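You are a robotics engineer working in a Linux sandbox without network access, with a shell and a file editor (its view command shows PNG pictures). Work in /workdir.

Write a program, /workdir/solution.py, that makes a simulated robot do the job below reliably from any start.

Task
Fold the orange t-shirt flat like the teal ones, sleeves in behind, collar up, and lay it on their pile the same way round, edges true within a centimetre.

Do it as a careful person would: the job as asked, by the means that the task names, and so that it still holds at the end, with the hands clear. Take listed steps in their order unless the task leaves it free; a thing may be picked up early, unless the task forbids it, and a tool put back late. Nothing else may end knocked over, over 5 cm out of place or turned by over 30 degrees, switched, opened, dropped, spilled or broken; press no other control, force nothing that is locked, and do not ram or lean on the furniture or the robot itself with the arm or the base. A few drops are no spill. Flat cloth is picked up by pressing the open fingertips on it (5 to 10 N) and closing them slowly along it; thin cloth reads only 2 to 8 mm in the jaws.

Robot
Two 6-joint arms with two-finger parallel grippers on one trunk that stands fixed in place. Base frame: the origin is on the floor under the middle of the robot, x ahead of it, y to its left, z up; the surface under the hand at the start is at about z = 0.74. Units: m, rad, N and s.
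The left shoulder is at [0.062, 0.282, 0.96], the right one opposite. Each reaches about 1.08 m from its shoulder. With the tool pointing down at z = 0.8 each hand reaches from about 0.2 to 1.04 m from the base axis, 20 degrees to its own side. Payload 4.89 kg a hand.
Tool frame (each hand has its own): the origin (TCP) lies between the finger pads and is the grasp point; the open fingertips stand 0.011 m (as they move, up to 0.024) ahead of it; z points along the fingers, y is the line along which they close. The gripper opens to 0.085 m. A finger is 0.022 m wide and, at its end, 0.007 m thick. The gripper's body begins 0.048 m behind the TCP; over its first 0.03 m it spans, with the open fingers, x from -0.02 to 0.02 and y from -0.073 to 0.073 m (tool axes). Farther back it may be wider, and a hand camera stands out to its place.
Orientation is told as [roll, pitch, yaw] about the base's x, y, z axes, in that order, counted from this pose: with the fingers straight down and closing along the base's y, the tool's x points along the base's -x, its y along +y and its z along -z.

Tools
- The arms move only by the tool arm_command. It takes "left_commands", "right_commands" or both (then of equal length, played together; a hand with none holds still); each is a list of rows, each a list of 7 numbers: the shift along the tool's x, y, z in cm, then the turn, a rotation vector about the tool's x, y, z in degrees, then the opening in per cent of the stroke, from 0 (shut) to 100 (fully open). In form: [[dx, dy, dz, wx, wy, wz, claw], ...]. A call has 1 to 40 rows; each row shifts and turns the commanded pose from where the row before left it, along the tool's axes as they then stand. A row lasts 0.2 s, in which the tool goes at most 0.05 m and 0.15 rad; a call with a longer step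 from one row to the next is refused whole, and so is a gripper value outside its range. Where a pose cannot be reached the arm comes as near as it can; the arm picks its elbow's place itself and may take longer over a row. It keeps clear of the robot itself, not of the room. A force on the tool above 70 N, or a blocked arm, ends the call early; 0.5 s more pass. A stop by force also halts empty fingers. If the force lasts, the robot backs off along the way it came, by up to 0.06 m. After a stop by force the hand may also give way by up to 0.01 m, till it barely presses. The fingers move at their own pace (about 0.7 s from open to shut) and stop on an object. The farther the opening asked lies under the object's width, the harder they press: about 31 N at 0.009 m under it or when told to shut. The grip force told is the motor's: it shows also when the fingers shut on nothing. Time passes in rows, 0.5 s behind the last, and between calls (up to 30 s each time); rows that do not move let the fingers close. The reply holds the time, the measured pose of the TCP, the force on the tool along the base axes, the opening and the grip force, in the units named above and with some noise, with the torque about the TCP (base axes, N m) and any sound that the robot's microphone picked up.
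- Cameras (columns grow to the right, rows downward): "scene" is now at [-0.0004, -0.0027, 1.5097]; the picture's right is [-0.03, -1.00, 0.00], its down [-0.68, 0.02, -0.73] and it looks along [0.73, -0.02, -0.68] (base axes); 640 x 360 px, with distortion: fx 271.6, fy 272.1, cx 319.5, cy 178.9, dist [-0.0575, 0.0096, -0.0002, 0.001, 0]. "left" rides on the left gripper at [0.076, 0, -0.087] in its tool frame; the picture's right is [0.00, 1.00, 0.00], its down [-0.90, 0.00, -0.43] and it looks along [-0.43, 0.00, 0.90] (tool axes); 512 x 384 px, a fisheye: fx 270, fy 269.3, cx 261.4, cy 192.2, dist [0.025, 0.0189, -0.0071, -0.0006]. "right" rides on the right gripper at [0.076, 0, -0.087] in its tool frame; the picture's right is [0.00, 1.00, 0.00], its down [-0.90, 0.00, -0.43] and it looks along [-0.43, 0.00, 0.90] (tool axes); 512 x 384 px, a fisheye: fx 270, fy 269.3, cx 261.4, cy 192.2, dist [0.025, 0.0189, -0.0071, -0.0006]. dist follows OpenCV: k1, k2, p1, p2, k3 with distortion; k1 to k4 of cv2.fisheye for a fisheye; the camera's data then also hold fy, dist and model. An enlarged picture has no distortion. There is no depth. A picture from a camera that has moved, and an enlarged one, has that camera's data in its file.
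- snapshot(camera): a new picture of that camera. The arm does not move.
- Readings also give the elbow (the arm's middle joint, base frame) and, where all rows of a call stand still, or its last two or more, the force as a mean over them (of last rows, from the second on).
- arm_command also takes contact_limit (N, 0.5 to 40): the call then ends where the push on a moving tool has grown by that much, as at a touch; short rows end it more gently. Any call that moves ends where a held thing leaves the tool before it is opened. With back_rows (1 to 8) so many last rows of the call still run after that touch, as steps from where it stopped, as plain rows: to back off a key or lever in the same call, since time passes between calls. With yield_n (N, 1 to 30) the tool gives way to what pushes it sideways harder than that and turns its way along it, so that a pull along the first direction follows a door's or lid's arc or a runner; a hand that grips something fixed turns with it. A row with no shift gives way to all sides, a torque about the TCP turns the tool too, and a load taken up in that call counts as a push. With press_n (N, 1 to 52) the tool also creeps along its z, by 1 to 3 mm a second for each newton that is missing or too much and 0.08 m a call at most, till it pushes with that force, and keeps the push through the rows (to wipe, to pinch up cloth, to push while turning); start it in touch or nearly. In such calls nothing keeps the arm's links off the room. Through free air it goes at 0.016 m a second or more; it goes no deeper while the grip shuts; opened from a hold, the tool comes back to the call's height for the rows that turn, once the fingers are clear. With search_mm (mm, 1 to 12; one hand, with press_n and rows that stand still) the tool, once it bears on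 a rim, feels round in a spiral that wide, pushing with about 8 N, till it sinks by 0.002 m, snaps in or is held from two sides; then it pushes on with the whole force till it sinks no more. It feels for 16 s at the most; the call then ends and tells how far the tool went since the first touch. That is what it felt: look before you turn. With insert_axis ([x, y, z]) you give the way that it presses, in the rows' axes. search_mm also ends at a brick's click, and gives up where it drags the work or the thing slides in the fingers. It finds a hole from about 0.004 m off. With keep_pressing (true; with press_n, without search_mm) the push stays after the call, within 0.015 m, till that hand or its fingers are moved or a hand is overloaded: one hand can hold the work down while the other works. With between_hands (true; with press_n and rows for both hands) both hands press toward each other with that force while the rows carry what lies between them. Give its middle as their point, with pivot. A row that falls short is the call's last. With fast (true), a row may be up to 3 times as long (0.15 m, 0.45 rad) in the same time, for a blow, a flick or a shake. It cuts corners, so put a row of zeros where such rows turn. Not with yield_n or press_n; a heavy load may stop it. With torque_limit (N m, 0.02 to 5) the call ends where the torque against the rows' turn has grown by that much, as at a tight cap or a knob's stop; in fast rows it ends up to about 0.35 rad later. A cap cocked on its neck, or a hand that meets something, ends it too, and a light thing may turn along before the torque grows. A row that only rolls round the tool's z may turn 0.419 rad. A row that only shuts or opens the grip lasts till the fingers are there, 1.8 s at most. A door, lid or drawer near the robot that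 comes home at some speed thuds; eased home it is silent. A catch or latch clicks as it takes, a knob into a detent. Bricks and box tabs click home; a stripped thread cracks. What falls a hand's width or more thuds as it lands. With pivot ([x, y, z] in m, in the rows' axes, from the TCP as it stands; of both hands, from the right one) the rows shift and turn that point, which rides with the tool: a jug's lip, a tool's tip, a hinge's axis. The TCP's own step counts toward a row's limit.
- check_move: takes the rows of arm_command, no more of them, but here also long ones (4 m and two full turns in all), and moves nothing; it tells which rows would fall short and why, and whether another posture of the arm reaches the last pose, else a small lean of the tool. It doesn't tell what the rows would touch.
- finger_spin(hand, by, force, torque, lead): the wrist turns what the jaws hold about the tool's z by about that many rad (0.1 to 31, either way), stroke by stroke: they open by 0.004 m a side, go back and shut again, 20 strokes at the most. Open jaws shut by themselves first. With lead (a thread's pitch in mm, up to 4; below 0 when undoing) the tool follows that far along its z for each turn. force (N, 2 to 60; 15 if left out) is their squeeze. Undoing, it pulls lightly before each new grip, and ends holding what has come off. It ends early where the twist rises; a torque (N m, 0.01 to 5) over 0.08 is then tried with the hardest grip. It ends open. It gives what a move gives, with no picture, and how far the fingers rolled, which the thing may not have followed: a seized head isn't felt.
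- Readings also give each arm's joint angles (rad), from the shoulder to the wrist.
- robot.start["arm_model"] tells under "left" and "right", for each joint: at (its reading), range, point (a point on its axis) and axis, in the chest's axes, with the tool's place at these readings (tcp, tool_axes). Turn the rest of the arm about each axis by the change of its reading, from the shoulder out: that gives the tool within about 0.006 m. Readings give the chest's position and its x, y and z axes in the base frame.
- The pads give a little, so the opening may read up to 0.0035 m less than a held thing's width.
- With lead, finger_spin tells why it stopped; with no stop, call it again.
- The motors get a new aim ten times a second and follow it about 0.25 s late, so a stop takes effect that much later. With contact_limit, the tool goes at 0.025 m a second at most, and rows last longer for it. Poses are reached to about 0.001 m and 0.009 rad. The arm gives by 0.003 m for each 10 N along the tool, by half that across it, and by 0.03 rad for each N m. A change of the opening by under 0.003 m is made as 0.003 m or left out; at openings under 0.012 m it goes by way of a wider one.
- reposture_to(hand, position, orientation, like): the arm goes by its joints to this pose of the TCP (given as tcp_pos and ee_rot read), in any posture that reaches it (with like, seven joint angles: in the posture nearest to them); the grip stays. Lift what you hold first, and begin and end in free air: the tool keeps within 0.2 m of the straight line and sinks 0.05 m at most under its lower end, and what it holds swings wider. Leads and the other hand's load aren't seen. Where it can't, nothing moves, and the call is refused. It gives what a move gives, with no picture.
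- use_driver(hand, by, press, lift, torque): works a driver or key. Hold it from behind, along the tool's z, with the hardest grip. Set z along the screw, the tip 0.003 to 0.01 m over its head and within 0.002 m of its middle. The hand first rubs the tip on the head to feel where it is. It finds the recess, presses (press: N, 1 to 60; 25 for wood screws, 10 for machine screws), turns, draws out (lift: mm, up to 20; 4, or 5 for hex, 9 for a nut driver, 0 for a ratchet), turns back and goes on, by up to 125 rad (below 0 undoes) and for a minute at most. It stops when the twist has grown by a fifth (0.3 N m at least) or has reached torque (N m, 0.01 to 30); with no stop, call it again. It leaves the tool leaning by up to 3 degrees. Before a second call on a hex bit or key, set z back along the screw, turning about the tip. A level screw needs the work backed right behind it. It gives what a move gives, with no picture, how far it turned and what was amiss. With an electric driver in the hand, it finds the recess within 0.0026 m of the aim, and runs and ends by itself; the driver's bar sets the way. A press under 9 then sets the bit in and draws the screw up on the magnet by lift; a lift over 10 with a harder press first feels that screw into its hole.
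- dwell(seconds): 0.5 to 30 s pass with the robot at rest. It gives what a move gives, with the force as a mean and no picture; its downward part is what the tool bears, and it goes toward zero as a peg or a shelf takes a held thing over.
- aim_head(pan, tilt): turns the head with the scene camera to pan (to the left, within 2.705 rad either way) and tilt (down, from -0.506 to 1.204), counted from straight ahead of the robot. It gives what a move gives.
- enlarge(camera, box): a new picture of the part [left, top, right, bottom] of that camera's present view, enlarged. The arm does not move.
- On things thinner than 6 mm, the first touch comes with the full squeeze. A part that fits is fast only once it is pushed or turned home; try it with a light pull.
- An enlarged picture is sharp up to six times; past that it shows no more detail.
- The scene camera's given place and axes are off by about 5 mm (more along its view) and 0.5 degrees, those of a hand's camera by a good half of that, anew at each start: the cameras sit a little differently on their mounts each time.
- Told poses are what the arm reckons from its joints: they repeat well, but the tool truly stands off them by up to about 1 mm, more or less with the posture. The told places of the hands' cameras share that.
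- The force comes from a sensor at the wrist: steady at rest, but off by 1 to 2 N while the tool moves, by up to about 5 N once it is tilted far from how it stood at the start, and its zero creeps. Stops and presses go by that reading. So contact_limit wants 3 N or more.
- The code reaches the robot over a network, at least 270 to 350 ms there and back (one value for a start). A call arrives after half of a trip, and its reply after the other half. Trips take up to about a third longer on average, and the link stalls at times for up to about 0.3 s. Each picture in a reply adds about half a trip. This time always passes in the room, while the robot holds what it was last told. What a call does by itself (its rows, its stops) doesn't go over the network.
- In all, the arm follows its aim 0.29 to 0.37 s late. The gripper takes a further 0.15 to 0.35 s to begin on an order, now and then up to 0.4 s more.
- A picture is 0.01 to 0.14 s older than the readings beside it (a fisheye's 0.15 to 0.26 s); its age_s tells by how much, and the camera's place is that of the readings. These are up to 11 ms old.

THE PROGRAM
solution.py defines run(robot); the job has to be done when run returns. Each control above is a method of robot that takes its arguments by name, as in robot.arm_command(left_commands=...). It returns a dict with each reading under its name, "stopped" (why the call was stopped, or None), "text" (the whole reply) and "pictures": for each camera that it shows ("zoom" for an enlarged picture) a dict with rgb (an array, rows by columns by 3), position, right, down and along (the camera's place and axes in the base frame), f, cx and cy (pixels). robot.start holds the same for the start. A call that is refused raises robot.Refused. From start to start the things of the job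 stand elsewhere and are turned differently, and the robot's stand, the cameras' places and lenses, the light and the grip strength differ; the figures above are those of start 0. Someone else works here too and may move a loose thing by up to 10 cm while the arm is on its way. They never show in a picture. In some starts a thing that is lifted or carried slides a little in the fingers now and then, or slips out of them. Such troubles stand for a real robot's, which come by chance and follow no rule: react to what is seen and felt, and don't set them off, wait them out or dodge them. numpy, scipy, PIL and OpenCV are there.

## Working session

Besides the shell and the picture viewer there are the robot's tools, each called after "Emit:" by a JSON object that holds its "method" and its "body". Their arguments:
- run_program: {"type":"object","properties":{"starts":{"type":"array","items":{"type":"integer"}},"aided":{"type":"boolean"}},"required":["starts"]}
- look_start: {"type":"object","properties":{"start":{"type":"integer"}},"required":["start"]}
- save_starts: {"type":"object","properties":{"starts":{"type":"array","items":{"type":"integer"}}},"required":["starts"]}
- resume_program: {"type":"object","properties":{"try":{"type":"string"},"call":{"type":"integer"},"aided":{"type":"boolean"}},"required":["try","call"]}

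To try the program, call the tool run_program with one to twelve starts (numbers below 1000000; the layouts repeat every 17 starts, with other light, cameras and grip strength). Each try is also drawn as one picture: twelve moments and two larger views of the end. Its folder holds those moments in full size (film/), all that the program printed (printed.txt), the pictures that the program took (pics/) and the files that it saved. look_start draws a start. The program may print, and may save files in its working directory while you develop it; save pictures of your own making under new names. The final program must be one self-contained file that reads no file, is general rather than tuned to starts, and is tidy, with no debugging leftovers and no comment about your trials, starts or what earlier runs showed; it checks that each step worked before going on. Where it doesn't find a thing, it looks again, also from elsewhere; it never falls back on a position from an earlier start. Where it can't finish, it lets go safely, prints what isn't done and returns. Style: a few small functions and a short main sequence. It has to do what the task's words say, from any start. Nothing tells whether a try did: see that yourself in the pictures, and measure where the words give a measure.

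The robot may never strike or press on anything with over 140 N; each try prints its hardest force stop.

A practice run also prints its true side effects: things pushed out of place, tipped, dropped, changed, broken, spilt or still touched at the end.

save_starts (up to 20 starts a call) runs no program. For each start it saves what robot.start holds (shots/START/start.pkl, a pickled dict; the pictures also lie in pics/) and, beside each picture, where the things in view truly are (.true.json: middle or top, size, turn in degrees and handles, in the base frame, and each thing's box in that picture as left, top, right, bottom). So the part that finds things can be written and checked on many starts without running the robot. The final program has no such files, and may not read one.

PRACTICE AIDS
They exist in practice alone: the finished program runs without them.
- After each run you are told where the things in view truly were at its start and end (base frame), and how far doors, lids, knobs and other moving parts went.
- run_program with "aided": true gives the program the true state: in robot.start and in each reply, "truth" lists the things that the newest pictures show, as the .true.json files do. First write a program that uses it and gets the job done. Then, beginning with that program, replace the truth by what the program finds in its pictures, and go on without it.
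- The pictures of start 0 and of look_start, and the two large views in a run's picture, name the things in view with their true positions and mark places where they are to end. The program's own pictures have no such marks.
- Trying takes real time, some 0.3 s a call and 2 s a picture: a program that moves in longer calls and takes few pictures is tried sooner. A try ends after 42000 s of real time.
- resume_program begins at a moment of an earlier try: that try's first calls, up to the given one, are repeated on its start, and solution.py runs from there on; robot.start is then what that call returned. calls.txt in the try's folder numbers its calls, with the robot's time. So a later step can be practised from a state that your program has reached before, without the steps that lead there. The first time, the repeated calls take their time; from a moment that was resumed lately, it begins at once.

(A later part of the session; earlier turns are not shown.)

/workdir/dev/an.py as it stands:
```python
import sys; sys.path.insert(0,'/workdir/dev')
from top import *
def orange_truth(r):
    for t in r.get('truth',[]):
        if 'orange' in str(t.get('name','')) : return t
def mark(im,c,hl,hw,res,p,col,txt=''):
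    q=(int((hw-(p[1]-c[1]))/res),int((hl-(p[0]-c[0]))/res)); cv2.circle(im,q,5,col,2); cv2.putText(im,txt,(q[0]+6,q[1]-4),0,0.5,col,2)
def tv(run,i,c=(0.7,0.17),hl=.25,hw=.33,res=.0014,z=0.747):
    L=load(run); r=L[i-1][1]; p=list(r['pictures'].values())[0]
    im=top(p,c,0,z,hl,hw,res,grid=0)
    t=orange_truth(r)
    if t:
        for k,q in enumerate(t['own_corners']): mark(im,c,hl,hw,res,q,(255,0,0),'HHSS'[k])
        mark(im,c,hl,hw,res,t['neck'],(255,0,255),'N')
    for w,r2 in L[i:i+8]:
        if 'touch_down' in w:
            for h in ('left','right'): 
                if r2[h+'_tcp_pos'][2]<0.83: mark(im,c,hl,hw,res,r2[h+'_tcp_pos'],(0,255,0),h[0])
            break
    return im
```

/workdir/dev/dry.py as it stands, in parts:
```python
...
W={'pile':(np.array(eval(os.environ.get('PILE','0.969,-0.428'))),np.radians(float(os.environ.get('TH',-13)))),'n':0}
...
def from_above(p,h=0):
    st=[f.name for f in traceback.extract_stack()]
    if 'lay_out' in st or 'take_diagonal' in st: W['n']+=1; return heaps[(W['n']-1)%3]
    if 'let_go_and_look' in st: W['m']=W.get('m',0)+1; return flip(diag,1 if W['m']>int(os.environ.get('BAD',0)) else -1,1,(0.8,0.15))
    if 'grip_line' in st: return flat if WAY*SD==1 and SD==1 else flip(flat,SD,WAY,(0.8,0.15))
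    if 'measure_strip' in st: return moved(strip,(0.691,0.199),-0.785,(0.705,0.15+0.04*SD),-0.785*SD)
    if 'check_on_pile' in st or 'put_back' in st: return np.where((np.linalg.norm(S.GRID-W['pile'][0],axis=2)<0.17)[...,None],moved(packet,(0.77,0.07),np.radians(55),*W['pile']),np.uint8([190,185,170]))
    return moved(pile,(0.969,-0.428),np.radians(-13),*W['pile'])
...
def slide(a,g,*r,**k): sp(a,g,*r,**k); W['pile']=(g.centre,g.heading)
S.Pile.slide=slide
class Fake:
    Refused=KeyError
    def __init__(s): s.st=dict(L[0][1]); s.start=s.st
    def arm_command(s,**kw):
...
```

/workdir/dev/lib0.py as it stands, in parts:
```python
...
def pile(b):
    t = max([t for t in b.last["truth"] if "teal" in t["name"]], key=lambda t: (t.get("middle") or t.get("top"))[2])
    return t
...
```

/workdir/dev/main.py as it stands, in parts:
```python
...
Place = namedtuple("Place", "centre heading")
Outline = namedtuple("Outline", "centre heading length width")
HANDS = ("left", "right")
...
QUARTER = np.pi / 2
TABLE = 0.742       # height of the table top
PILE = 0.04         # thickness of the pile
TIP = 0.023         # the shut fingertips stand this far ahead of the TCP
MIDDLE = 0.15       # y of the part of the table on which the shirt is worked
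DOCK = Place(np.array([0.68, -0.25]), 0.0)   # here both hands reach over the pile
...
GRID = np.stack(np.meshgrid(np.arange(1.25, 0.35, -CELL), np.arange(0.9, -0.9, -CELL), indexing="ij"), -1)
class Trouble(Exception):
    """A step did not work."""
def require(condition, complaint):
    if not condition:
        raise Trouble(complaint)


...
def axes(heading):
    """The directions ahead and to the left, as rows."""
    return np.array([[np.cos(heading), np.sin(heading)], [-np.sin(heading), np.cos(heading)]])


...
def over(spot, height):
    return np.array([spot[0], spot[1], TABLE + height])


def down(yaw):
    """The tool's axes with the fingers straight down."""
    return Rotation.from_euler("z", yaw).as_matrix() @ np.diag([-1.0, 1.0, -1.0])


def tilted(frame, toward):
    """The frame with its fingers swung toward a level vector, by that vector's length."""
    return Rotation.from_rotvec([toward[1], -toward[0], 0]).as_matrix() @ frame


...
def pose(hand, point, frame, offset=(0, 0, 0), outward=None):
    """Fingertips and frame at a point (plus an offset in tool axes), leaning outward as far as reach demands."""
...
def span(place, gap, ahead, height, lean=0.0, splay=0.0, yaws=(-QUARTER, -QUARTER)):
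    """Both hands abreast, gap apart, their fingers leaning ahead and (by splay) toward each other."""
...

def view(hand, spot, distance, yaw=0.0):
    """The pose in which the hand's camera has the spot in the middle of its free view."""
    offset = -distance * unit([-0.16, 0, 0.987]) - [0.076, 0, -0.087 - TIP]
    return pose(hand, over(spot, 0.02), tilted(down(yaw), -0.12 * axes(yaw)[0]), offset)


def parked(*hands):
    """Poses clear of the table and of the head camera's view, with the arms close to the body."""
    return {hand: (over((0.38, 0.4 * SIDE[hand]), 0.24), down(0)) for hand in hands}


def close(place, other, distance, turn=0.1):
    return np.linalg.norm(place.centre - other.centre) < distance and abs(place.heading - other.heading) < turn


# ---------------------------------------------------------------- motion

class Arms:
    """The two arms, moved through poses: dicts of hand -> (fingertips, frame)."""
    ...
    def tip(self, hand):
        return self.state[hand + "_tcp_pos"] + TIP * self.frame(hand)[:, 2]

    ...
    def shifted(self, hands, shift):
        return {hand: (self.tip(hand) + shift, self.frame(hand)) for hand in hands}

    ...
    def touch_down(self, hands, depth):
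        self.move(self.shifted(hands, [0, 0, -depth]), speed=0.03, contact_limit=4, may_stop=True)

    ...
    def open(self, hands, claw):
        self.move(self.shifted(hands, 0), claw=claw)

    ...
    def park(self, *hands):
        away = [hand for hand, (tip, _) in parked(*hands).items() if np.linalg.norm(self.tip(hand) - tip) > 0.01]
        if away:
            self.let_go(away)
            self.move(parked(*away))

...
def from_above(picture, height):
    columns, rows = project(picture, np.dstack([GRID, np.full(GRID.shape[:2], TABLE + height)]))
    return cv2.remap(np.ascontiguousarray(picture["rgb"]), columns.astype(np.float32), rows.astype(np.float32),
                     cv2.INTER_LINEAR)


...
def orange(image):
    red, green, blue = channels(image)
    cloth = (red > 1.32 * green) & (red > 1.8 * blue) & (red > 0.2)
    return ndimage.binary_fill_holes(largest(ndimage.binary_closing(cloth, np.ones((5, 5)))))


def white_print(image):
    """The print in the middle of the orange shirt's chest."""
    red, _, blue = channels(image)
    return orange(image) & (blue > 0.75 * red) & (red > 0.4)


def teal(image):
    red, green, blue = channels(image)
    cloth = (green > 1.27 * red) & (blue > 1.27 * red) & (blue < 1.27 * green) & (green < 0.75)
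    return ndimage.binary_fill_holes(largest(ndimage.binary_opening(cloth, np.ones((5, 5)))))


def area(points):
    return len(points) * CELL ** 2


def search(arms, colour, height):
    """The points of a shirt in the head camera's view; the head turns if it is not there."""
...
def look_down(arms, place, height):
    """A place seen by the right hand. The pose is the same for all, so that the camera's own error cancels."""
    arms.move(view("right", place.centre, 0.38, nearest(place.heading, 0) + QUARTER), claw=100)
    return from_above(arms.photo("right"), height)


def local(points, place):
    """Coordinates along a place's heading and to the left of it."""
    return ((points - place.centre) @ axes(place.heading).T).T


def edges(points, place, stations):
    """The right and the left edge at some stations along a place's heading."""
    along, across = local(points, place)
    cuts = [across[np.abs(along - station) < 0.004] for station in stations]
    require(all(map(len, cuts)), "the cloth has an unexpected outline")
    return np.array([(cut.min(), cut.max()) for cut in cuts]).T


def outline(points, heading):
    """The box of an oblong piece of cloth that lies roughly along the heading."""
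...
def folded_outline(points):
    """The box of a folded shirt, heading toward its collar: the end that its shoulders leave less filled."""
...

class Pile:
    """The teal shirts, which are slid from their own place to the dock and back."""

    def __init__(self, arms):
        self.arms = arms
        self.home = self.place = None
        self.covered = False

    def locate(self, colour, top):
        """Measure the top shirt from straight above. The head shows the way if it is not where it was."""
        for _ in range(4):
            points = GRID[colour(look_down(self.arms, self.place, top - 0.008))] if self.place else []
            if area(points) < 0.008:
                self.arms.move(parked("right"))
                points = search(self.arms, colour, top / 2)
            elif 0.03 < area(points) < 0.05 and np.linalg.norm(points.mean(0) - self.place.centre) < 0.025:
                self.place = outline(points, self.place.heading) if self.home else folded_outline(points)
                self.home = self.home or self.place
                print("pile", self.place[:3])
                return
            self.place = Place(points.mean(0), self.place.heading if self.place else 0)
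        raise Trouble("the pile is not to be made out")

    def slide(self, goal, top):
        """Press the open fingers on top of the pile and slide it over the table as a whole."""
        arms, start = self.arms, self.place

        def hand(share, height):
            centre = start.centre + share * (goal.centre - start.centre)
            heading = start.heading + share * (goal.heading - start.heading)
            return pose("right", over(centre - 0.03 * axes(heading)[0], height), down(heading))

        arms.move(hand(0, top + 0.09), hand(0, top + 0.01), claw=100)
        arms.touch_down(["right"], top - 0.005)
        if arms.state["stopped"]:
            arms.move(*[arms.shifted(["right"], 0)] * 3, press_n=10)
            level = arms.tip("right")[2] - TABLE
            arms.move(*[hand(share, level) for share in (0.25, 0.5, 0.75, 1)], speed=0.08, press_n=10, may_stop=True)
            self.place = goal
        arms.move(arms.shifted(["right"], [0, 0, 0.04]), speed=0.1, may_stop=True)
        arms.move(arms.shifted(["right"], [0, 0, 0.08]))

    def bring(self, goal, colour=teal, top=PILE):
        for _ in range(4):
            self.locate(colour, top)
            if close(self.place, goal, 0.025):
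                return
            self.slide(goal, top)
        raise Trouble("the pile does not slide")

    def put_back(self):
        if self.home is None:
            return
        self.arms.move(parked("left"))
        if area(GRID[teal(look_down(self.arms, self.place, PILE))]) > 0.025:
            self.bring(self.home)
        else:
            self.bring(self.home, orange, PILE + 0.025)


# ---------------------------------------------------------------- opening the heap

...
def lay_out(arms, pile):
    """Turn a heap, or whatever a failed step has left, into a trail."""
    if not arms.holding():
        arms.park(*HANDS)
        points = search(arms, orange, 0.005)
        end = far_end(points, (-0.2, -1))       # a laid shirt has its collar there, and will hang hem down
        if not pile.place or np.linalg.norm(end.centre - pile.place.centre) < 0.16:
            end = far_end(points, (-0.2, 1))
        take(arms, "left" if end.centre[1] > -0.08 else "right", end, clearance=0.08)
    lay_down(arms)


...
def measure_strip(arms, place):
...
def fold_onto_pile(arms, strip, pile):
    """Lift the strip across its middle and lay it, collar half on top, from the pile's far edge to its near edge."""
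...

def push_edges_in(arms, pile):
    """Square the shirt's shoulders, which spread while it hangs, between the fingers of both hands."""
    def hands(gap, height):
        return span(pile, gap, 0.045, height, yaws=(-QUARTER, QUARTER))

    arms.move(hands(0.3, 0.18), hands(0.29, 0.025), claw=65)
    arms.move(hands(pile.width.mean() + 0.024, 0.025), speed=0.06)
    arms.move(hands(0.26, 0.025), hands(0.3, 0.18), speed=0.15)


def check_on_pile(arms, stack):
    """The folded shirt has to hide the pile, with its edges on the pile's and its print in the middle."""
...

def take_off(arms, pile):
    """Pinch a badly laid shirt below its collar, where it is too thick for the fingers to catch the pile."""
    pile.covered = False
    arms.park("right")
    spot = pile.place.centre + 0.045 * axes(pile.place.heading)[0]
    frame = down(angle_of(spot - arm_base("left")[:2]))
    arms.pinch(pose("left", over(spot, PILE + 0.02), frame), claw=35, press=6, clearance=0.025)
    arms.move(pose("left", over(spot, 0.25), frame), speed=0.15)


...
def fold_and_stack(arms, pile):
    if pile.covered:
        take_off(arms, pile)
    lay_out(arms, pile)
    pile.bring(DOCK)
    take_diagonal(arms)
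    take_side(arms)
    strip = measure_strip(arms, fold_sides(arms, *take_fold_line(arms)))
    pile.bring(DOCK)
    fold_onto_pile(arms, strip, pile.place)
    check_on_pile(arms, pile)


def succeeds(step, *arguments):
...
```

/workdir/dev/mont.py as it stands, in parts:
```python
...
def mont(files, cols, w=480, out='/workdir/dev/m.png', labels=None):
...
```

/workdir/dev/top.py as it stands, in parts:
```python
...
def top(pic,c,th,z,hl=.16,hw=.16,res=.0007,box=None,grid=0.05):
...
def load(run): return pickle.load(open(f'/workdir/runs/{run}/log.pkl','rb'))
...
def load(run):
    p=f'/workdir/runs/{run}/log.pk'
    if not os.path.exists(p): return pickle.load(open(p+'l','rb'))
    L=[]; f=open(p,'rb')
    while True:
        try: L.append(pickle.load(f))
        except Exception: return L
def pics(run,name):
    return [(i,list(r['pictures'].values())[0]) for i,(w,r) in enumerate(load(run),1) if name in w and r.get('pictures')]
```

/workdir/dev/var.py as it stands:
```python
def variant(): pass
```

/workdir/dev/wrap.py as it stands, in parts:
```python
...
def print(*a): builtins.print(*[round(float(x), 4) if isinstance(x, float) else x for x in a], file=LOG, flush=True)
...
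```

View /workdir/dev/m.png

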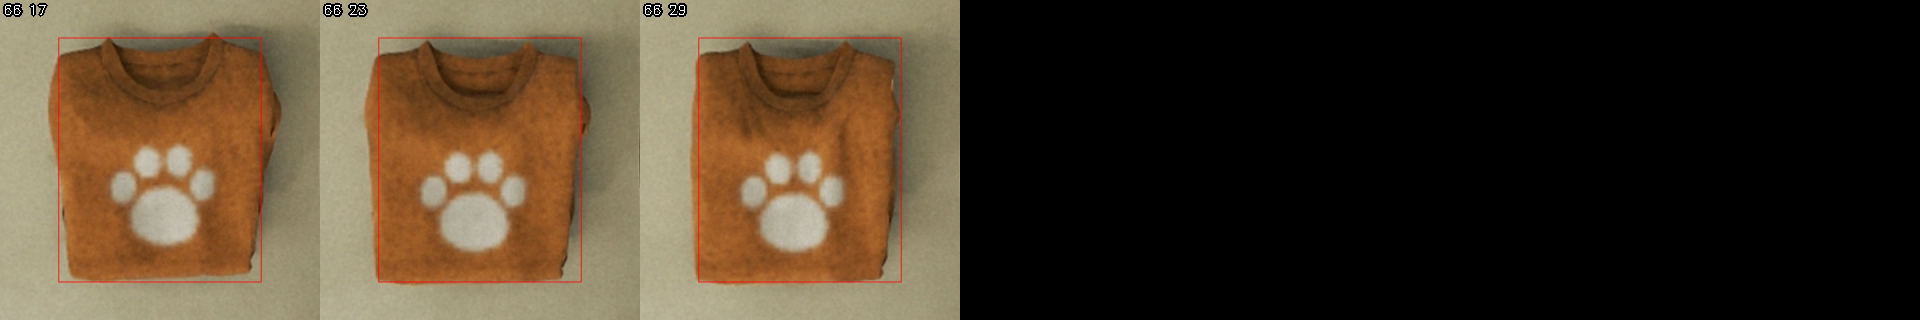

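```bash
cd /workdir; grep -n '' runs/025_start66/log.txt | tail -78 | grep -v 'slide/touch\|snap\|look_down' | sed -e 's/np.float64(\(-\?[0-9]\.[0-9][0-9][0-9]\)[0-9e-]*)/\1/g' | cut -c1-190 | head -44; echo; for s in 78 80 81 83 85 86; do grep '^pile' runs/025_start$s/log.txt | sed -n '1p;$p' | sed -e 's/np.float64(\(-\?[0-9]\.[0-9][0-9][0-9]\)[0-9e-]*)/\1/g' | tr '\n' ' '; echo; done
```

```text
240:[216] arm_ bring/slide w17159 t=639.4 r:[0.6421, -0.2521, 0.8402][0.0, 0.004, -0.016] F[0.8, 0.0, 1.0] 84.9 
242:[218] arm_ bring/slide w17300 t=643.9 r:[0.6432, -0.2515, 0.8023][0.005, 0.0, -0.014] F[0.0, -0.1, 7.1] 85.5 
243:[219] arm_ bring/slide w17500 t=647.3 r:[0.798, -0.2738, 0.8001][-0.004, -0.002, 0.14] F[-3.6, 0.5, 11.0] 86.4 
244:[220] arm_ bring/slide w17566 t=648.9 r:[0.7988, -0.2738, 0.836][-0.005, -0.002, 0.14] F[-0.2, 0.9, 0.4] 84.9 stopped in row 3 (right hand): the held thing left the tool; the commanded p
245:[221] arm_ bring/slide w17570 t=650.3 r:[0.7985, -0.2741, 0.9159][-0.005, -0.002, 0.14] F[0.0, 0.5, 0.1] 84.9 
248:pile (array([ 0.815, -0.279]), -0.052, 0.217)
249:[224] arm_ bring/slide w17594 t=658.4 r:[0.7846, -0.2773, 0.8411][-0.004, 0.0, -0.058] F[0.0, 0.0, 0.4] 84.9 
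251:[226] arm_ bring/slide w17704 t=662.9 r:[0.7846, -0.2769, 0.8022][0.004, -0.004, -0.058] F[1.2, 0.8, 6.5] 85.5 
252:[227] arm_ bring/slide w17777 t=664.7 r:[0.7985, -0.2742, 0.8003][0.002, 0.0, 0.139] F[-3.5, 0.0, 9.6] 86.4 
253:[228] arm_ bring/slide w17836 t=666.3 r:[0.7996, -0.2738, 0.8361][-0.002, 0.0, 0.143] F[-0.3, -0.3, 0.1] 84.9 stopped in row 3 (right hand): the held thing left the tool; the commanded p
254:[229] arm_ bring/slide w17842 t=667.7 r:[0.7991, -0.2739, 0.9162][-0.002, 0.0, 0.141] F[0.0, 0.0, 0.6] 84.9 
257:pile (array([ 0.82 , -0.279]), -0.043, 0.217)
258:[232] arm_ bring/slide w17869 t=675.8 r:[0.7909, -0.2779, 0.8398][-0.002, 0.003, -0.044] F[0.1, 0.9, 0.2] 84.9 
260:[234] arm_ bring/slide w17980 t=680.3 r:[0.7914, -0.2771, 0.8019][0.006, -0.002, -0.042] F[-1.1, 0.9, 8.4] 86.1 
261:[235] arm_ bring/slide w18060 t=682.2 r:[0.7989, -0.2744, 0.8004][0.0, 0.0, 0.138] F[-1.6, 0.9, 8.9] 86.4 
262:[236] arm_ bring/slide w18125 t=683.8 r:[0.7987, -0.2736, 0.8365][-0.005, 0.002, 0.141] F[-0.4, 0.3, -0.8] 84.9 
263:[237] arm_ bring/slide w18130 t=685.2 r:[0.7984, -0.2736, 0.9165][-0.005, 0.002, 0.141] F[-0.1, 0.7, -0.2] 84.9 
266:pile (array([ 0.82 , -0.279]), -0.036, 0.217)
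267:[240] arm_ bring/slide w18154 t=693.4 r:[0.7894, -0.2777, 0.8399][0.0, 0.003, -0.035] F[0.1, 1.0, 0.7] 84.9 
269:[242] arm_ bring/slide w18262 t=697.9 r:[0.7896, -0.2774, 0.802][0.005, -0.002, -0.035] F[0.3, 0.8, 7.6] 85.5 
270:[243] arm_ bring/slide w18344 t=699.8 r:[0.7987, -0.274, 0.8002][0.0, 0.004, 0.138] F[-4.6, 0.8, 10.1] 86.4 
271:[244] arm_ bring/slide w18403 t=701.4 r:[0.7991, -0.2743, 0.8367][-0.002, 0.004, 0.14] F[0.0, 1.1, 0.3] 84.9 
272:[245] arm_ bring/slide w18408 t=702.8 r:[0.7987, -0.2743, 0.9162][-0.002, 0.004, 0.14] F[0.0, 1.0, -0.2] 84.9 
273:put_back: the pile does not slide
274:[246] arm_ succeeds/put_back w18411 t=704.1 l:[0.3799, 0.4003, 1.0052][0.0, -0.002, 0.0] F[-0.6, -0.9, 0.0] 19.2 
279:pile (array([ 0.82 , -0.279]), -0.029, 0.216)
280:[251] arm_ bring/slide w18445 t=714.2 r:[0.7888, -0.2777, 0.8398][0.002, 0.003, -0.031] F[0.4, 0.6, 0.3] 84.9 
282:[253] arm_ bring/slide w18577 t=718.8 r:[0.7894, -0.2772, 0.8017][0.007, 0.0, -0.033] F[0.6, 0.9, 7.8] 85.5 
283:[254] arm_ bring/slide w18652 t=720.6 r:[0.7979, -0.2738, 0.8004][0.0, 0.004, 0.142] F[-4.3, 0.5, 9.4] 86.4 
284:[255] arm_ bring/slide w18700 t=722.2 r:[0.7991, -0.2744, 0.8361][-0.002, 0.005, 0.143] F[0.4, 0.9, 0.4] 84.9 
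285:[256] arm_ bring/slide w18706 t=723.7 r:[0.7986, -0.2735, 0.9164][-0.002, 0.005, 0.143] F[0.5, 0.5, 1.0] 84.9 
288:pile (array([ 0.82 , -0.279]), -0.026, 0.216)
289:[259] arm_ bring/slide w18725 t=731.9 r:[0.7909, -0.278, 0.8401][0.005, -0.003, -0.024] F[0.2, 0.6, 0.8] 84.9 
291:[261] arm_ bring/slide w18818 t=736.4 r:[0.7911, -0.2778, 0.8023][0.009, -0.005, -0.024] F[-0.2, 0.8, 7.0] 85.5 
292:[262] arm_ bring/slide w18882 t=738.2 r:[0.7985, -0.2735, 0.8001][-0.005, 0.003, 0.136] F[-3.0, 0.4, 8.8] 86.4 
293:[263] arm_ bring/slide w18929 t=739.9 r:[0.7991, -0.2734, 0.8373][-0.007, 0.003, 0.14] F[0.1, 0.7, -0.3] 84.9 
294:[264] arm_ bring/slide w18935 t=741.3 r:[0.799, -0.2733, 0.917][-0.007, 0.003, 0.14] F[0.8, 0.6, 0.3] 84.9 
297:pile (array([ 0.821, -0.279]), -0.023, 0.216)
298:[267] arm_ bring/slide w18958 t=749.3 r:[0.7903, -0.2786, 0.8396][-0.002, 0.002, -0.024] F[0.3, 1.3, 1.2] 84.9 
300:[269] arm_ bring/slide w19124 t=753.9 r:[0.7905, -0.2782, 0.8021][0.004, -0.003, -0.024] F[1.5, 1.1, 6.7] 85.5 
301:[270] arm_ bring/slide w19217 t=755.7 r:[0.7983, -0.2741, 0.8004][-0.002, 0.0, 0.138] F[-4.1, 0.6, 9.4] 86.4 
302:[271] arm_ bring/slide w19289 t=757.2 r:[0.7993, -0.2738, 0.8361][-0.002, 0.0, 0.14] F[0.1, 0.6, 0.3] 84.9 stopped in row 3 (right hand): the held thing left the tool; the commanded pose
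303:[272] arm_ bring/slide w19332 t=758.6 r:[0.7987, -0.2738, 0.9159][-0.002, 0.0, 0.14] F[0.1, 0.9, 0.7] 84.9 
306:pile (array([ 0.821, -0.279]), -0.021, 0.216)

pile (array([ 0.719, -0.494]), 0.059, 0.211) pile (array([ 0.715, -0.472]), 0.096, 0.219) 
pile (array([ 0.964, -0.429]), -0.218, 0.216) pile (array([ 0.953, -0.421]), -0.166, 0.228) 
pile (array([ 0.898, -0.509]), 0.020, 0.213) pile (array([ 0.891, -0.502]), 0.047, 0.225) 
pile (array([ 0.821, -0.27 ]), 0.139, 0.212) pile (array([ 0.815, -0.273]), 0.120, 0.228) 
pile (array([ 0.834, -0.403]), 0.317, 0.217) pile (array([ 0.827, -0.398]), 0.317, 0.232) 
pile (array([ 0.965, -0.339]), -0.468, 0.216) pile (array([ 0.956, -0.335]), -0.428, 0.218) 
```

```bash
cd /workdir; cat > dev/a19.py <<'E'
import sys,glob,re; sys.path.insert(0,'/workdir/dev')
from an import *
import main as S
ims=[];labs=[]
for s in sys.argv[2:]:
    run=f'{sys.argv[1]}_start{s}'; L=load(run); i0,p0=pics(run,'check_on_pile')[-1]
    P=[(i0,p0)]+[x for x in pics(run,'locate') if x[0]>i0]
    if s!='66': P=[P[0],P[-1]]
    for i,p in P:
        sh=S.GRID[S.orange(S.from_above(p,0.06))]
        try: o=S.folded_outline(sh)
        except Exception: continue
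        ims.append(top(p,sh.mean(0),0,0.742+0.06,.16,.16,.001,grid=0)); labs.append(f'{s} {i}')
mont(ims,7,270,labels=labs); print(len(ims))
E
python3 dev/a19.py 025 66 78 80 81 83 85 86
```

```text
21
```

View /workdir/dev/m.png

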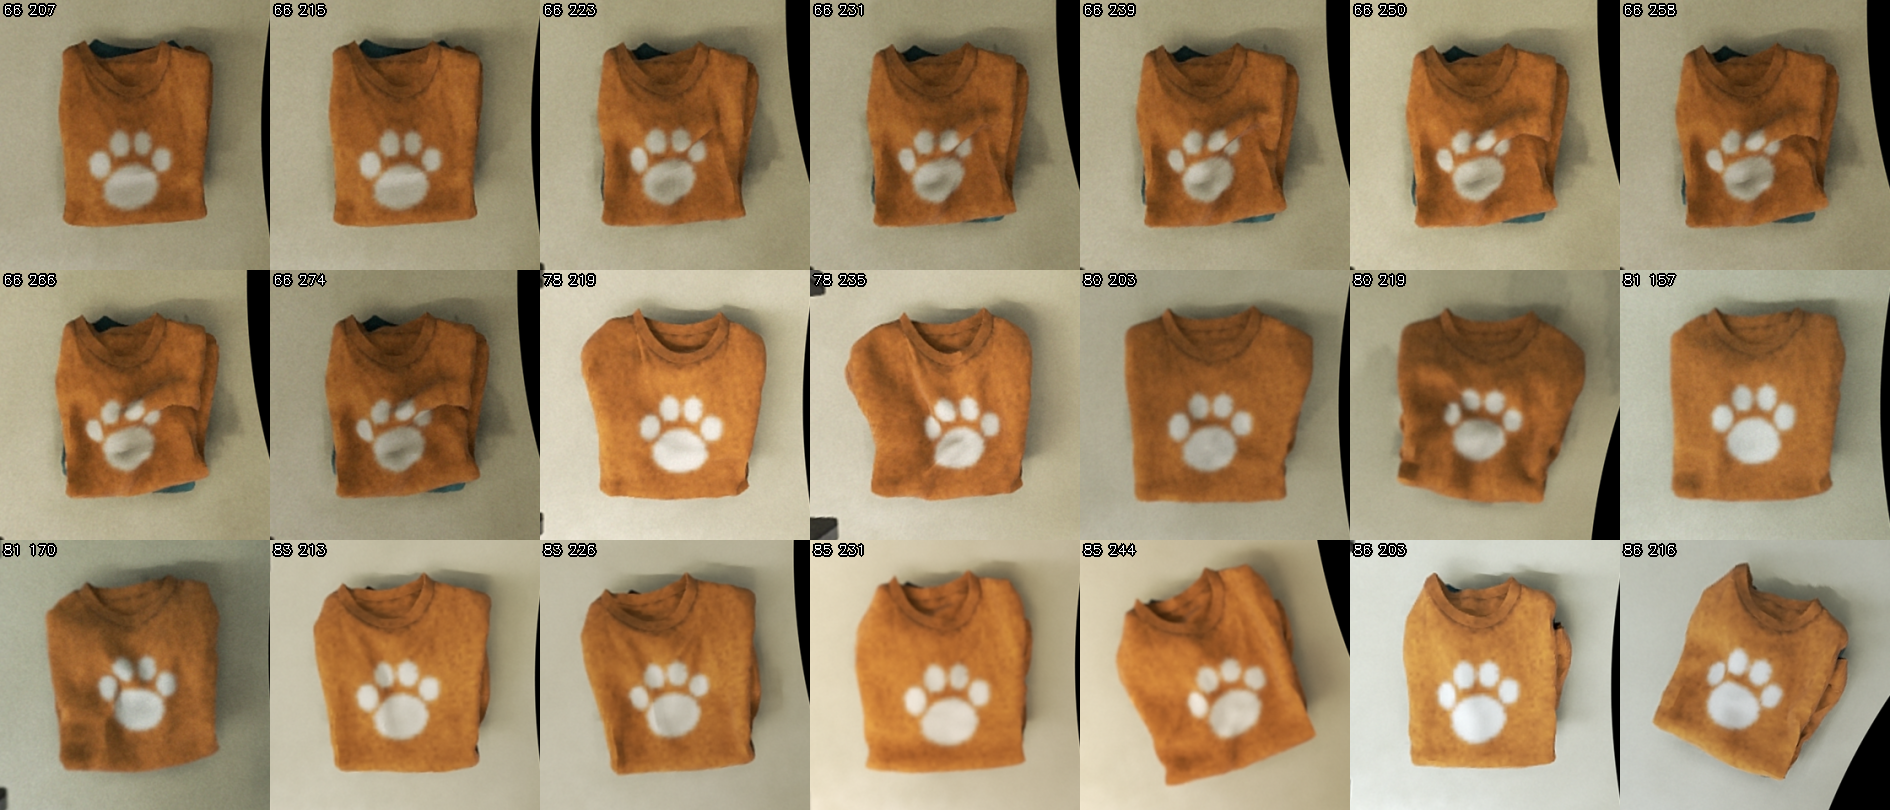

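```bash
cd /workdir; python3 - <<'E'
s=open('dev/main.py').read()
def rep(a,b,n=1):
    global s
    assert s.count(a)==n,(a,s.count(a))
    s=s.replace(a,b)
def between(a,b,new):
    global s
    i=s.index(a); j=s.index(b,i); s=s[:i]+new+s[j:]
between('def close(place','# ---------------------------------------------------------------- motion','''def distance(place, other):
    return np.linalg.norm(place.centre - other.centre)


''')
rep('''def view(hand, spot, distance, yaw=0.0):''','''def view(hand, spot, away, yaw=0.0):''')
rep('offset = -distance * unit','offset = -away * unit')
rep('np.linalg.norm(end.centre - pile.place.centre) < 0.16','distance(end, pile.place) < 0.16')
between('class Pile:','# ---------------------------------------------------------------- opening the heap','''class Pile:
    """The teal shirts, which are moved from their own place to the dock and back."""

    def __init__(self, arms):
        self.arms = arms
        self.home = self.place = None
        self.covered = False    # by the folded orange shirt

    def locate(self):
        """Measure the top shirt from straight above. The head shows the way if it is not where it was."""
        colour, top = (orange, PILE + 0.025) if self.covered else (teal, PILE)
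        for _ in range(4):
            points = GRID[colour(look_down(self.arms, self.place, top - 0.008))] if self.place else []
            if area(points) < 0.008:
                self.arms.move(parked("right"))
                points = search(self.arms, colour, top / 2)
            elif 0.03 < area(points) < 0.05 and np.linalg.norm(points.mean(0) - self.place.centre) < 0.025:
                self.place = outline(points, self.place.heading) if self.home else folded_outline(points)
                self.home = self.home or self.place
                print("pile", self.place[:3])
                return
            self.place = Place(points.mean(0), self.place.heading if self.place else 0)
        raise Trouble("the pile is not to be made out")

    def slide(self, goal):
        """Press the open fingers on top of the pile and slide it over the table as a whole."""
        arms, start = self.arms, self.place

        def hand(share, height):
            centre = start.centre + share * (goal.centre - start.centre)
            heading = start.heading + share * (goal.heading - start.heading)
            return pose("right", over(centre - 0.03 * axes(heading)[0], height), down(heading))

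        arms.move(hand(0, PILE + 0.09), hand(0, PILE + 0.01), claw=100)
        arms.touch_down(["right"], PILE - 0.005)
        if arms.state["stopped"]:
            arms.move(*[arms.shifted(["right"], 0)] * 3, press_n=10)
            level = arms.tip("right")[2] - TABLE
            arms.move(*[hand(share, level) for share in (0.25, 0.5, 0.75, 1)], speed=0.08, press_n=10, may_stop=True)
            self.place = goal
        arms.move(arms.shifted(["right"], [0, 0, 0.04]), speed=0.1, may_stop=True)
        arms.move(arms.shifted(["right"], [0, 0, 0.08]))

    def push(self, goal):
        """Push the pile by one side with the open fingers, which leaves its top smooth: first sideways, then ahead."""
        arms, way = self.arms, [self.place]
        ahead, aside = -local(self.place.centre, goal)
        face, depth = ((np.sign(aside) * QUARTER, self.home.width.mean() / 2) if abs(aside) > 0.02
                       else (0 if ahead > 0 else np.pi, self.home.length / 2))
        while (step := min(0.018, (goal.centre - way[-1].centre) @ axes(goal.heading + face)[0])) > 0.002:
            centre, heading = way[-1][:2]
            turn = np.clip(goal.heading - heading, -5 * step, 5 * step)     # the pile follows no tighter curve
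            way.append(Place(centre + step * axes(heading + face)[0], heading + turn))

        def hand(place, behind=0.0, height=-0.007):     # the open fingers are shorter, and just clear the table
            forward = axes(place.heading + face)[0]
            return pose("right", over(place.centre - (depth + 0.018 + behind) * forward, height),
                        tilted(down(place.heading + face), 0.15 * forward), outward=forward)

        def above(place):
            return pose("right", over(place.centre, 0.25), down(place.heading))

        arms.move(above(way[0]), hand(way[0], 0.03, 0.14), hand(way[0], 0.03, 0.015), claw=100)
        arms.move(hand(way[0], 0.03), *map(hand, way), hand(way[-1], 0.03), speed=0.1)
        self.place = way[-1]
        arms.move(hand(way[-1], 0.03, 0.14), above(way[-1]))

    def bring(self, goal):
        move, turn = (self.push, 0.25) if self.covered else (self.slide, 0.1)
        for _ in range(5):
            self.locate()
            if distance(self.place, goal) < 0.025 and abs(self.place.heading - goal.heading) < turn:
                return
            move(goal)
        raise Trouble("the pile does not go where it should")

    def put_back(self):
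        if self.home:
            self.arms.park("left")
            self.covered = area(GRID[teal(look_down(self.arms, self.place, PILE))]) < 0.025
            self.bring(self.home)


''')
between('def push_edges_in(','def take_off(','''def look_at_packet(arms, pile):
    """The points of the shirt on the pile and of its print. It has to lie face up and hide the pile."""
    arms.move(parked("left"))
    image = look_down(arms, pile.place, PILE + 0.02)
    shirt, chest = GRID[orange(image)], GRID[white_print(image)]
    bare = GRID[teal(image) & (np.linalg.norm(GRID - pile.place.centre, axis=2) < 0.25)]
    pile.covered = area(chest) > 0.004 and area(bare) < 0.005
    require(pile.covered, "the shirt does not cover the pile face up")
    return shirt, chest


def push_edges_in(arms, place, gap):
    """Square the shirt's shoulders, which spread while it hangs, between both hands' fingers, just above the pile."""
    def hands(gap, height=PILE + 0.005):
        return span(place, gap, 0.045, height, yaws=(-QUARTER, QUARTER))

    arms.move(hands(0.3, 0.18), hands(0.29), claw=45)
    arms.move(hands(gap), speed=0.06)
    arms.move(hands(0.26), hands(0.3, 0.18), speed=0.15)


def square_up(arms, pile):
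    """Push bulging edges in, and check that all edges are true to the pile's and the front lies straight."""
    place = pile.place
    half_length, half_width = place.length / 2 + RIM, place.width.mean() / 2 + RIM
    shirt, chest = look_at_packet(arms, pile)
    for squeeze in (0.003, 0.01):
        if np.abs(local(shirt, place)[1]).max() > half_width + 0.008:
            push_edges_in(arms, place, 2 * (half_width - squeeze))
            shirt, chest = look_at_packet(arms, pile)
    along, across = local(shirt, place)
    right, left = edges(shirt, place, np.linspace(-0.08, 0.065, 12))
    misses = np.r_[-along.min() - half_length, along.max() - half_length,
                   -right.mean() - half_width, left.mean() - half_width]
    print("packet", misses, right, left, local(chest, place).mean(1), area(chest))
    require(np.abs(misses).max() < 0.011 and np.abs(across).max() < half_width + 0.015,
            "the shirt's edges are not true to the pile's")
    require(np.abs(local(chest, place).mean(1) - (-0.036, 0)).max() < 0.015, "the shirt's front is skew or creased")


''')
rep('    check_on_pile(arms, pile)\n','    square_up(arms, pile)\n')
rep('''PILE = 0.04         # thickness of the pile
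''','''PILE = 0.04         # thickness of the pile
RIM = 0.006         # the pile's rounded edge stands out this far beyond its visible top
''')
rep('(depth + 0.018 + behind)','(depth + RIM + 0.011 + behind)')
open('dev/main.py','w').write(s)
d=open('dev/dry.py').read()
d=d.replace("'check_on_pile' in st","'look_at_packet' in st")
d=d.replace("S.Pile.slide=slide","""S.Pile.slide=slide
pp=S.Pile.push
def push(a,g): pp(a,g); W['pile']=(a.place.centre,a.place.heading)
S.Pile.push=push""")
open('dev/dry.py','w').write(d)
E
sed -i "s/'check_on_pile'/'look_at_packet'/" dev/a6.py dev/a19.py
cat > dev/exp.py <<'E'


def run(robot):
    arms = Arms(robot); pile = Pile(arms); pile.home = pile.place = DOCK
    strip = measure_strip(arms, Place(np.array([0.705, MIDDLE + 0.04]), -np.pi / 4))
    pile.bring(DOCK)
    size = pile.place[2:]
    fold_onto_pile(arms, strip, pile.place)
    succeeds(square_up, arms, pile)
    for home in (((0.80, -0.43), -0.5), ((0.96, -0.40), -0.1)):
        pile.home = Outline(np.array(home[0]), home[1], *size)
        print("home", home)
        succeeds(pile.put_back)
    arms.park(*HANDS)
E
cat dev/main.py dev/exp.py dev/wrap.py dev/var.py > solution.py; PILE=0.68,-0.25 TH=0 python3 dev/dry.py; cut -c1-170 /tmp/log.txt | tail -62
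```

```text
/tmp
[9] arm_ fold_onto_pile/pinch w0 t=20.8 l:[0.7451, 0.2472, 0.766][0.0, -0.28, -2.365] F[0.4, 0.0, 0.0] 3.6 r:[0.6469, 0.1507, 0.766][0.0, -0.28, 0.777] F[0.3, 1.2, -0.4] 
[10] arm_ run/fold_onto_pile w0 t=23.9 l:[0.8557, 0.1375, 1.0538][0.2, -0.249, -2.419] F[0.4, 0.0, 0.0] 3.6 r:[0.7551, 0.037, 1.0539][-0.146, -0.277, 0.817] F[0.3, 1.2, -
[11] arm_ run/fold_onto_pile w0 t=27.4 l:[0.7848, -0.1718, 1.052][0.456, -0.253, -1.663] F[0.4, 0.0, 0.0] 3.6 r:[0.789, -0.3145, 1.052][-0.456, -0.253, 1.722] F[0.3, 1.2,
[12] arm_ run/fold_onto_pile w0 t=30.6 l:[0.5609, -0.1785, 0.8176][0.669, -0.222, -1.713] F[0.4, 0.0, 0.0] 3.6 r:[0.5652, -0.3211, 0.8176][-0.669, -0.222, 1.773] F[0.3, 1
[13] arm_ fold_onto_pile/open w0 t=31.7 l:[0.5609, -0.1785, 0.8176][0.669, -0.222, -1.713] F[0.4, 0.0, 0.0] 18.7 r:[0.5652, -0.3211, 0.8176][-0.669, -0.222, 1.773] F[0.3,
[14] arm_ run/fold_onto_pile w0 t=33.6 l:[0.4949, -0.1454, 0.9196][0.669, -0.222, -1.713] F[0.4, 0.0, 0.0] 18.7 r:[0.5012, -0.3581, 0.9196][-0.669, -0.222, 1.773] F[0.3, 
[15] arm_ square_up/look_at_packet w0 t=37.1 l:[0.38, 0.4, 1.005][0.0, 0.0, 0.0] F[0.4, 0.0, 0.0] 18.7 
[16] arm_ look_at_packet/look_down w0 t=39.2 r:[0.6706, -0.197, 1.0462][0.0, 0.12, 1.586] F[0.3, 1.2, -0.4] 85.0 
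[17] snap look_at_packet/look_down w0 t=None 
[18] arm_ square_up/push_edges_in w0 t=43.3 l:[0.7142, -0.1009, 0.81][0.0, 0.0, -1.556] F[0.4, 0.0, 0.0] 38.2 r:[0.7185, -0.3909, 0.81][0.0, 0.0, 1.586] F[0.3, 1.2, -0.4]
[19] arm_ square_up/push_edges_in w0 t=45.1 l:[0.7151, -0.1581, 0.81][0.0, 0.0, -1.556] F[0.4, 0.0, 0.0] 38.2 r:[0.7176, -0.3338, 0.81][0.0, 0.0, 1.586] F[0.3, 1.2, -0.4]
[20] arm_ square_up/push_edges_in w0 t=47.4 l:[0.7141, -0.0959, 0.945][0.0, 0.0, -1.556] F[0.4, 0.0, 0.0] 38.2 r:[0.7186, -0.3959, 0.945][0.0, 0.0, 1.586] F[0.3, 1.2, -0.
[21] arm_ square_up/look_at_packet w0 t=50.9 l:[0.38, 0.4, 1.005][0.0, 0.0, -0.0] F[0.4, 0.0, 0.0] 38.2 
[22] arm_ look_at_packet/look_down w0 t=52.8 r:[0.6706, -0.197, 1.0462][0.0, 0.12, 1.586] F[0.3, 1.2, -0.4] 85.0 
[23] snap look_at_packet/look_down w0 t=None 
[24] arm_ square_up/push_edges_in w1 t=56.9 l:[0.7142, -0.1009, 0.81][0.0, 0.0, -1.556] F[0.4, 0.0, 0.0] 38.2 r:[0.7185, -0.3909, 0.81][0.0, 0.0, 1.586] F[0.3, 1.2, -0.4]
[25] arm_ square_up/push_edges_in w1 t=59.0 l:[0.7152, -0.1651, 0.81][0.0, 0.0, -1.556] F[0.4, 0.0, 0.0] 38.2 r:[0.7175, -0.3268, 0.81][0.0, 0.0, 1.586] F[0.3, 1.2, -0.4]
[26] arm_ square_up/push_edges_in w1 t=61.2 l:[0.7141, -0.0959, 0.945][0.0, 0.0, -1.556] F[0.4, 0.0, 0.0] 38.2 r:[0.7186, -0.3959, 0.945][0.0, 0.0, 1.586] F[0.3, 1.2, -0.
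[27] arm_ square_up/look_at_packet w1 t=64.7 l:[0.38, 0.4, 1.005][0.0, 0.0, -0.0] F[0.4, 0.0, 0.0] 38.2 
[28] arm_ look_at_packet/look_down w1 t=66.5 r:[0.6706, -0.197, 1.0462][0.0, 0.12, 1.586] F[0.3, 1.2, -0.4] 85.0 
[29] snap look_at_packet/look_down w1 t=None 
packet [-0.014 -0.004  0.008  0.002] [-0.086 -0.086 -0.091 -0.093 -0.095 -0.097 -0.099 -0.104 -0.106 -0.106 -0.11  -0.114] [0.09  0.09  0.089 0.089 0.089 0.091 0.093 0.09
square_up: the shirt's edges are not true to the pile's
home ((0.8, -0.43), -0.5)
[30] arm_ put_back/look_down w1 t=67.5 r:[0.6706, -0.197, 1.0462][0.0, 0.12, 1.586] F[0.3, 1.2, -0.4] 85.0 
[31] snap put_back/look_down w1 t=None 
[32] arm_ locate/look_down w1 t=68.5 r:[0.6706, -0.197, 1.0462][0.0, 0.12, 1.586] F[0.3, 1.2, -0.4] 85.0 
[33] snap locate/look_down w1 t=None 
pile (array([ 0.675, -0.25 ]), np.float64(-0.038086388895773614), np.float64(0.20886164805194268))
[34] arm_ push/push w1 t=74.8 r:[0.6805, -0.1144, 0.7797][0.0, -0.15, -1.609] F[0.3, 1.2, -0.4] 85.0 
[35] arm_ push/push w1 t=79.0 r:[0.7149, -0.2294, 0.7577][0.0, -0.15, -2.071] F[0.3, 1.2, -0.4] 85.0 
[36] arm_ push/push w1 t=82.8 r:[0.6501, -0.3481, 1.015][0.0, 0.0, -0.5] F[0.3, 1.2, -0.4] 85.0 
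[37] arm_ locate/look_down w1 t=86.0 r:[0.6738, -0.3046, 1.0462][0.0, 0.12, 1.071] F[0.3, 1.2, -0.4] 85.0 
[38] snap locate/look_down w1 t=None 
pile (array([ 0.647, -0.346]), np.float64(-0.5347612198932785), np.float64(0.20889257402925301))
[39] arm_ push/push w1 t=90.6 r:[0.5103, -0.265, 0.7797][0.0, -0.15, -0.535] F[0.3, 1.2, -0.4] 85.0 
[40] arm_ push/push w1 t=94.6 r:[0.6609, -0.3543, 0.7577][-0.0, -0.15, -0.5] F[0.3, 1.2, -0.4] 85.0 
[41] arm_ push/push w1 t=96.8 r:[0.7999, -0.4302, 1.015][0.0, 0.0, -0.5] F[0.3, 1.2, -0.4] 85.0 
[42] arm_ locate/look_down w1 t=100.0 r:[0.8237, -0.3867, 1.0462][0.0, 0.12, 1.071] F[0.3, 1.2, -0.4] 85.0 
[43] snap locate/look_down w1 t=None 
pile (array([ 0.796, -0.428]), np.float64(-0.5320693733368301), np.float64(0.2088703108808692))
home ((0.96, -0.4), -0.1)
[44] arm_ put_back/look_down w1 t=101.0 r:[0.8216, -0.3851, 1.0462][0.0, 0.12, 1.039] F[0.3, 1.2, -0.4] 85.0 
[45] snap put_back/look_down w1 t=None 
[46] arm_ locate/look_down w1 t=102.0 r:[0.8216, -0.3851, 1.0462][0.0, 0.12, 1.039] F[0.3, 1.2, -0.4] 85.0 
[47] snap locate/look_down w1 t=None 
pile (array([ 0.796, -0.428]), np.float64(-0.5320689636853626), np.float64(0.20887438208147402))
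[48] arm_ push/push w1 t=108.2 r:[0.7278, -0.5444, 0.7797][0.0, -0.15, 1.039] F[0.3, 1.2, -0.4] 85.0 
[49] arm_ push/push w1 t=111.2 r:[0.7772, -0.5153, 0.7577][0.0, -0.15, 1.272] F[0.3, 1.2, -0.4] 85.0 
[50] arm_ push/push w1 t=115.0 r:[0.8169, -0.386, 1.015][0.0, 0.0, -0.298] F[0.3, 1.2, -0.4] 85.0 
[51] arm_ locate/look_down w1 t=118.2 r:[0.8315, -0.3386, 1.0462][0.0, 0.12, 1.272] F[0.3, 1.2, -0.4] 85.0 
[52] snap locate/look_down w1 t=None 
pile (array([ 0.813, -0.384]), np.float64(-0.3361581745697076), np.float64(0.20953755571073823))
[53] arm_ push/push w2 t=122.8 r:[0.6638, -0.3322, 0.7797][0.0, -0.15, -0.336] F[0.3, 1.2, -0.4] 85.0 
[54] arm_ push/push w2 t=127.0 r:[0.8017, -0.3912, 0.7577][0.0, -0.15, -0.1] F[0.3, 1.2, -0.4] 85.0 
[55] arm_ push/push w2 t=129.2 r:[0.9552, -0.407, 1.0146][0.021, -0.179, -0.102] F[0.3, 1.2, -0.4] 85.0 
[56] arm_ locate/look_down w2 t=132.4 r:[0.9245, -0.3582, 1.0442][-0.14, 0.103, 1.455] F[0.3, 1.2, -0.4] 85.0 
[57] snap locate/look_down w2 t=None 
pile (array([ 0.955, -0.406]), np.float64(-0.1386639269254611), np.float64(0.20947932722202217))
[58] arm_ let_go/open w2 t=133.4 r:[0.9245, -0.3582, 1.0442][-0.14, 0.103, 1.455] F[0.3, 1.2, -0.4] 51.0 
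[59] arm_ park/let_go w2 t=134.7 r:[0.9245, -0.3582, 1.1242][-0.14, 0.103, 1.455] F[0.3, 1.2, -0.4] 51.0 
[60] arm_ run/park w2 t=137.9 r:[0.38, -0.4, 1.005][0.0, 0.0, -0.0] F[0.3, 1.2, -0.4] 51.0 
```

```bash
cd /workdir; ls; ls runs | tail -5; wc -l dev/main.py dev/exp.py dev/wrap.py solution.py
```

```text
dev
pics
runs
shots
solution.py
start0
025_start84
025_start85
025_start86
025_start88
026_start66
  723 dev/main.py
   14 dev/exp.py
   30 dev/wrap.py
  768 solution.py
 1535 total
```

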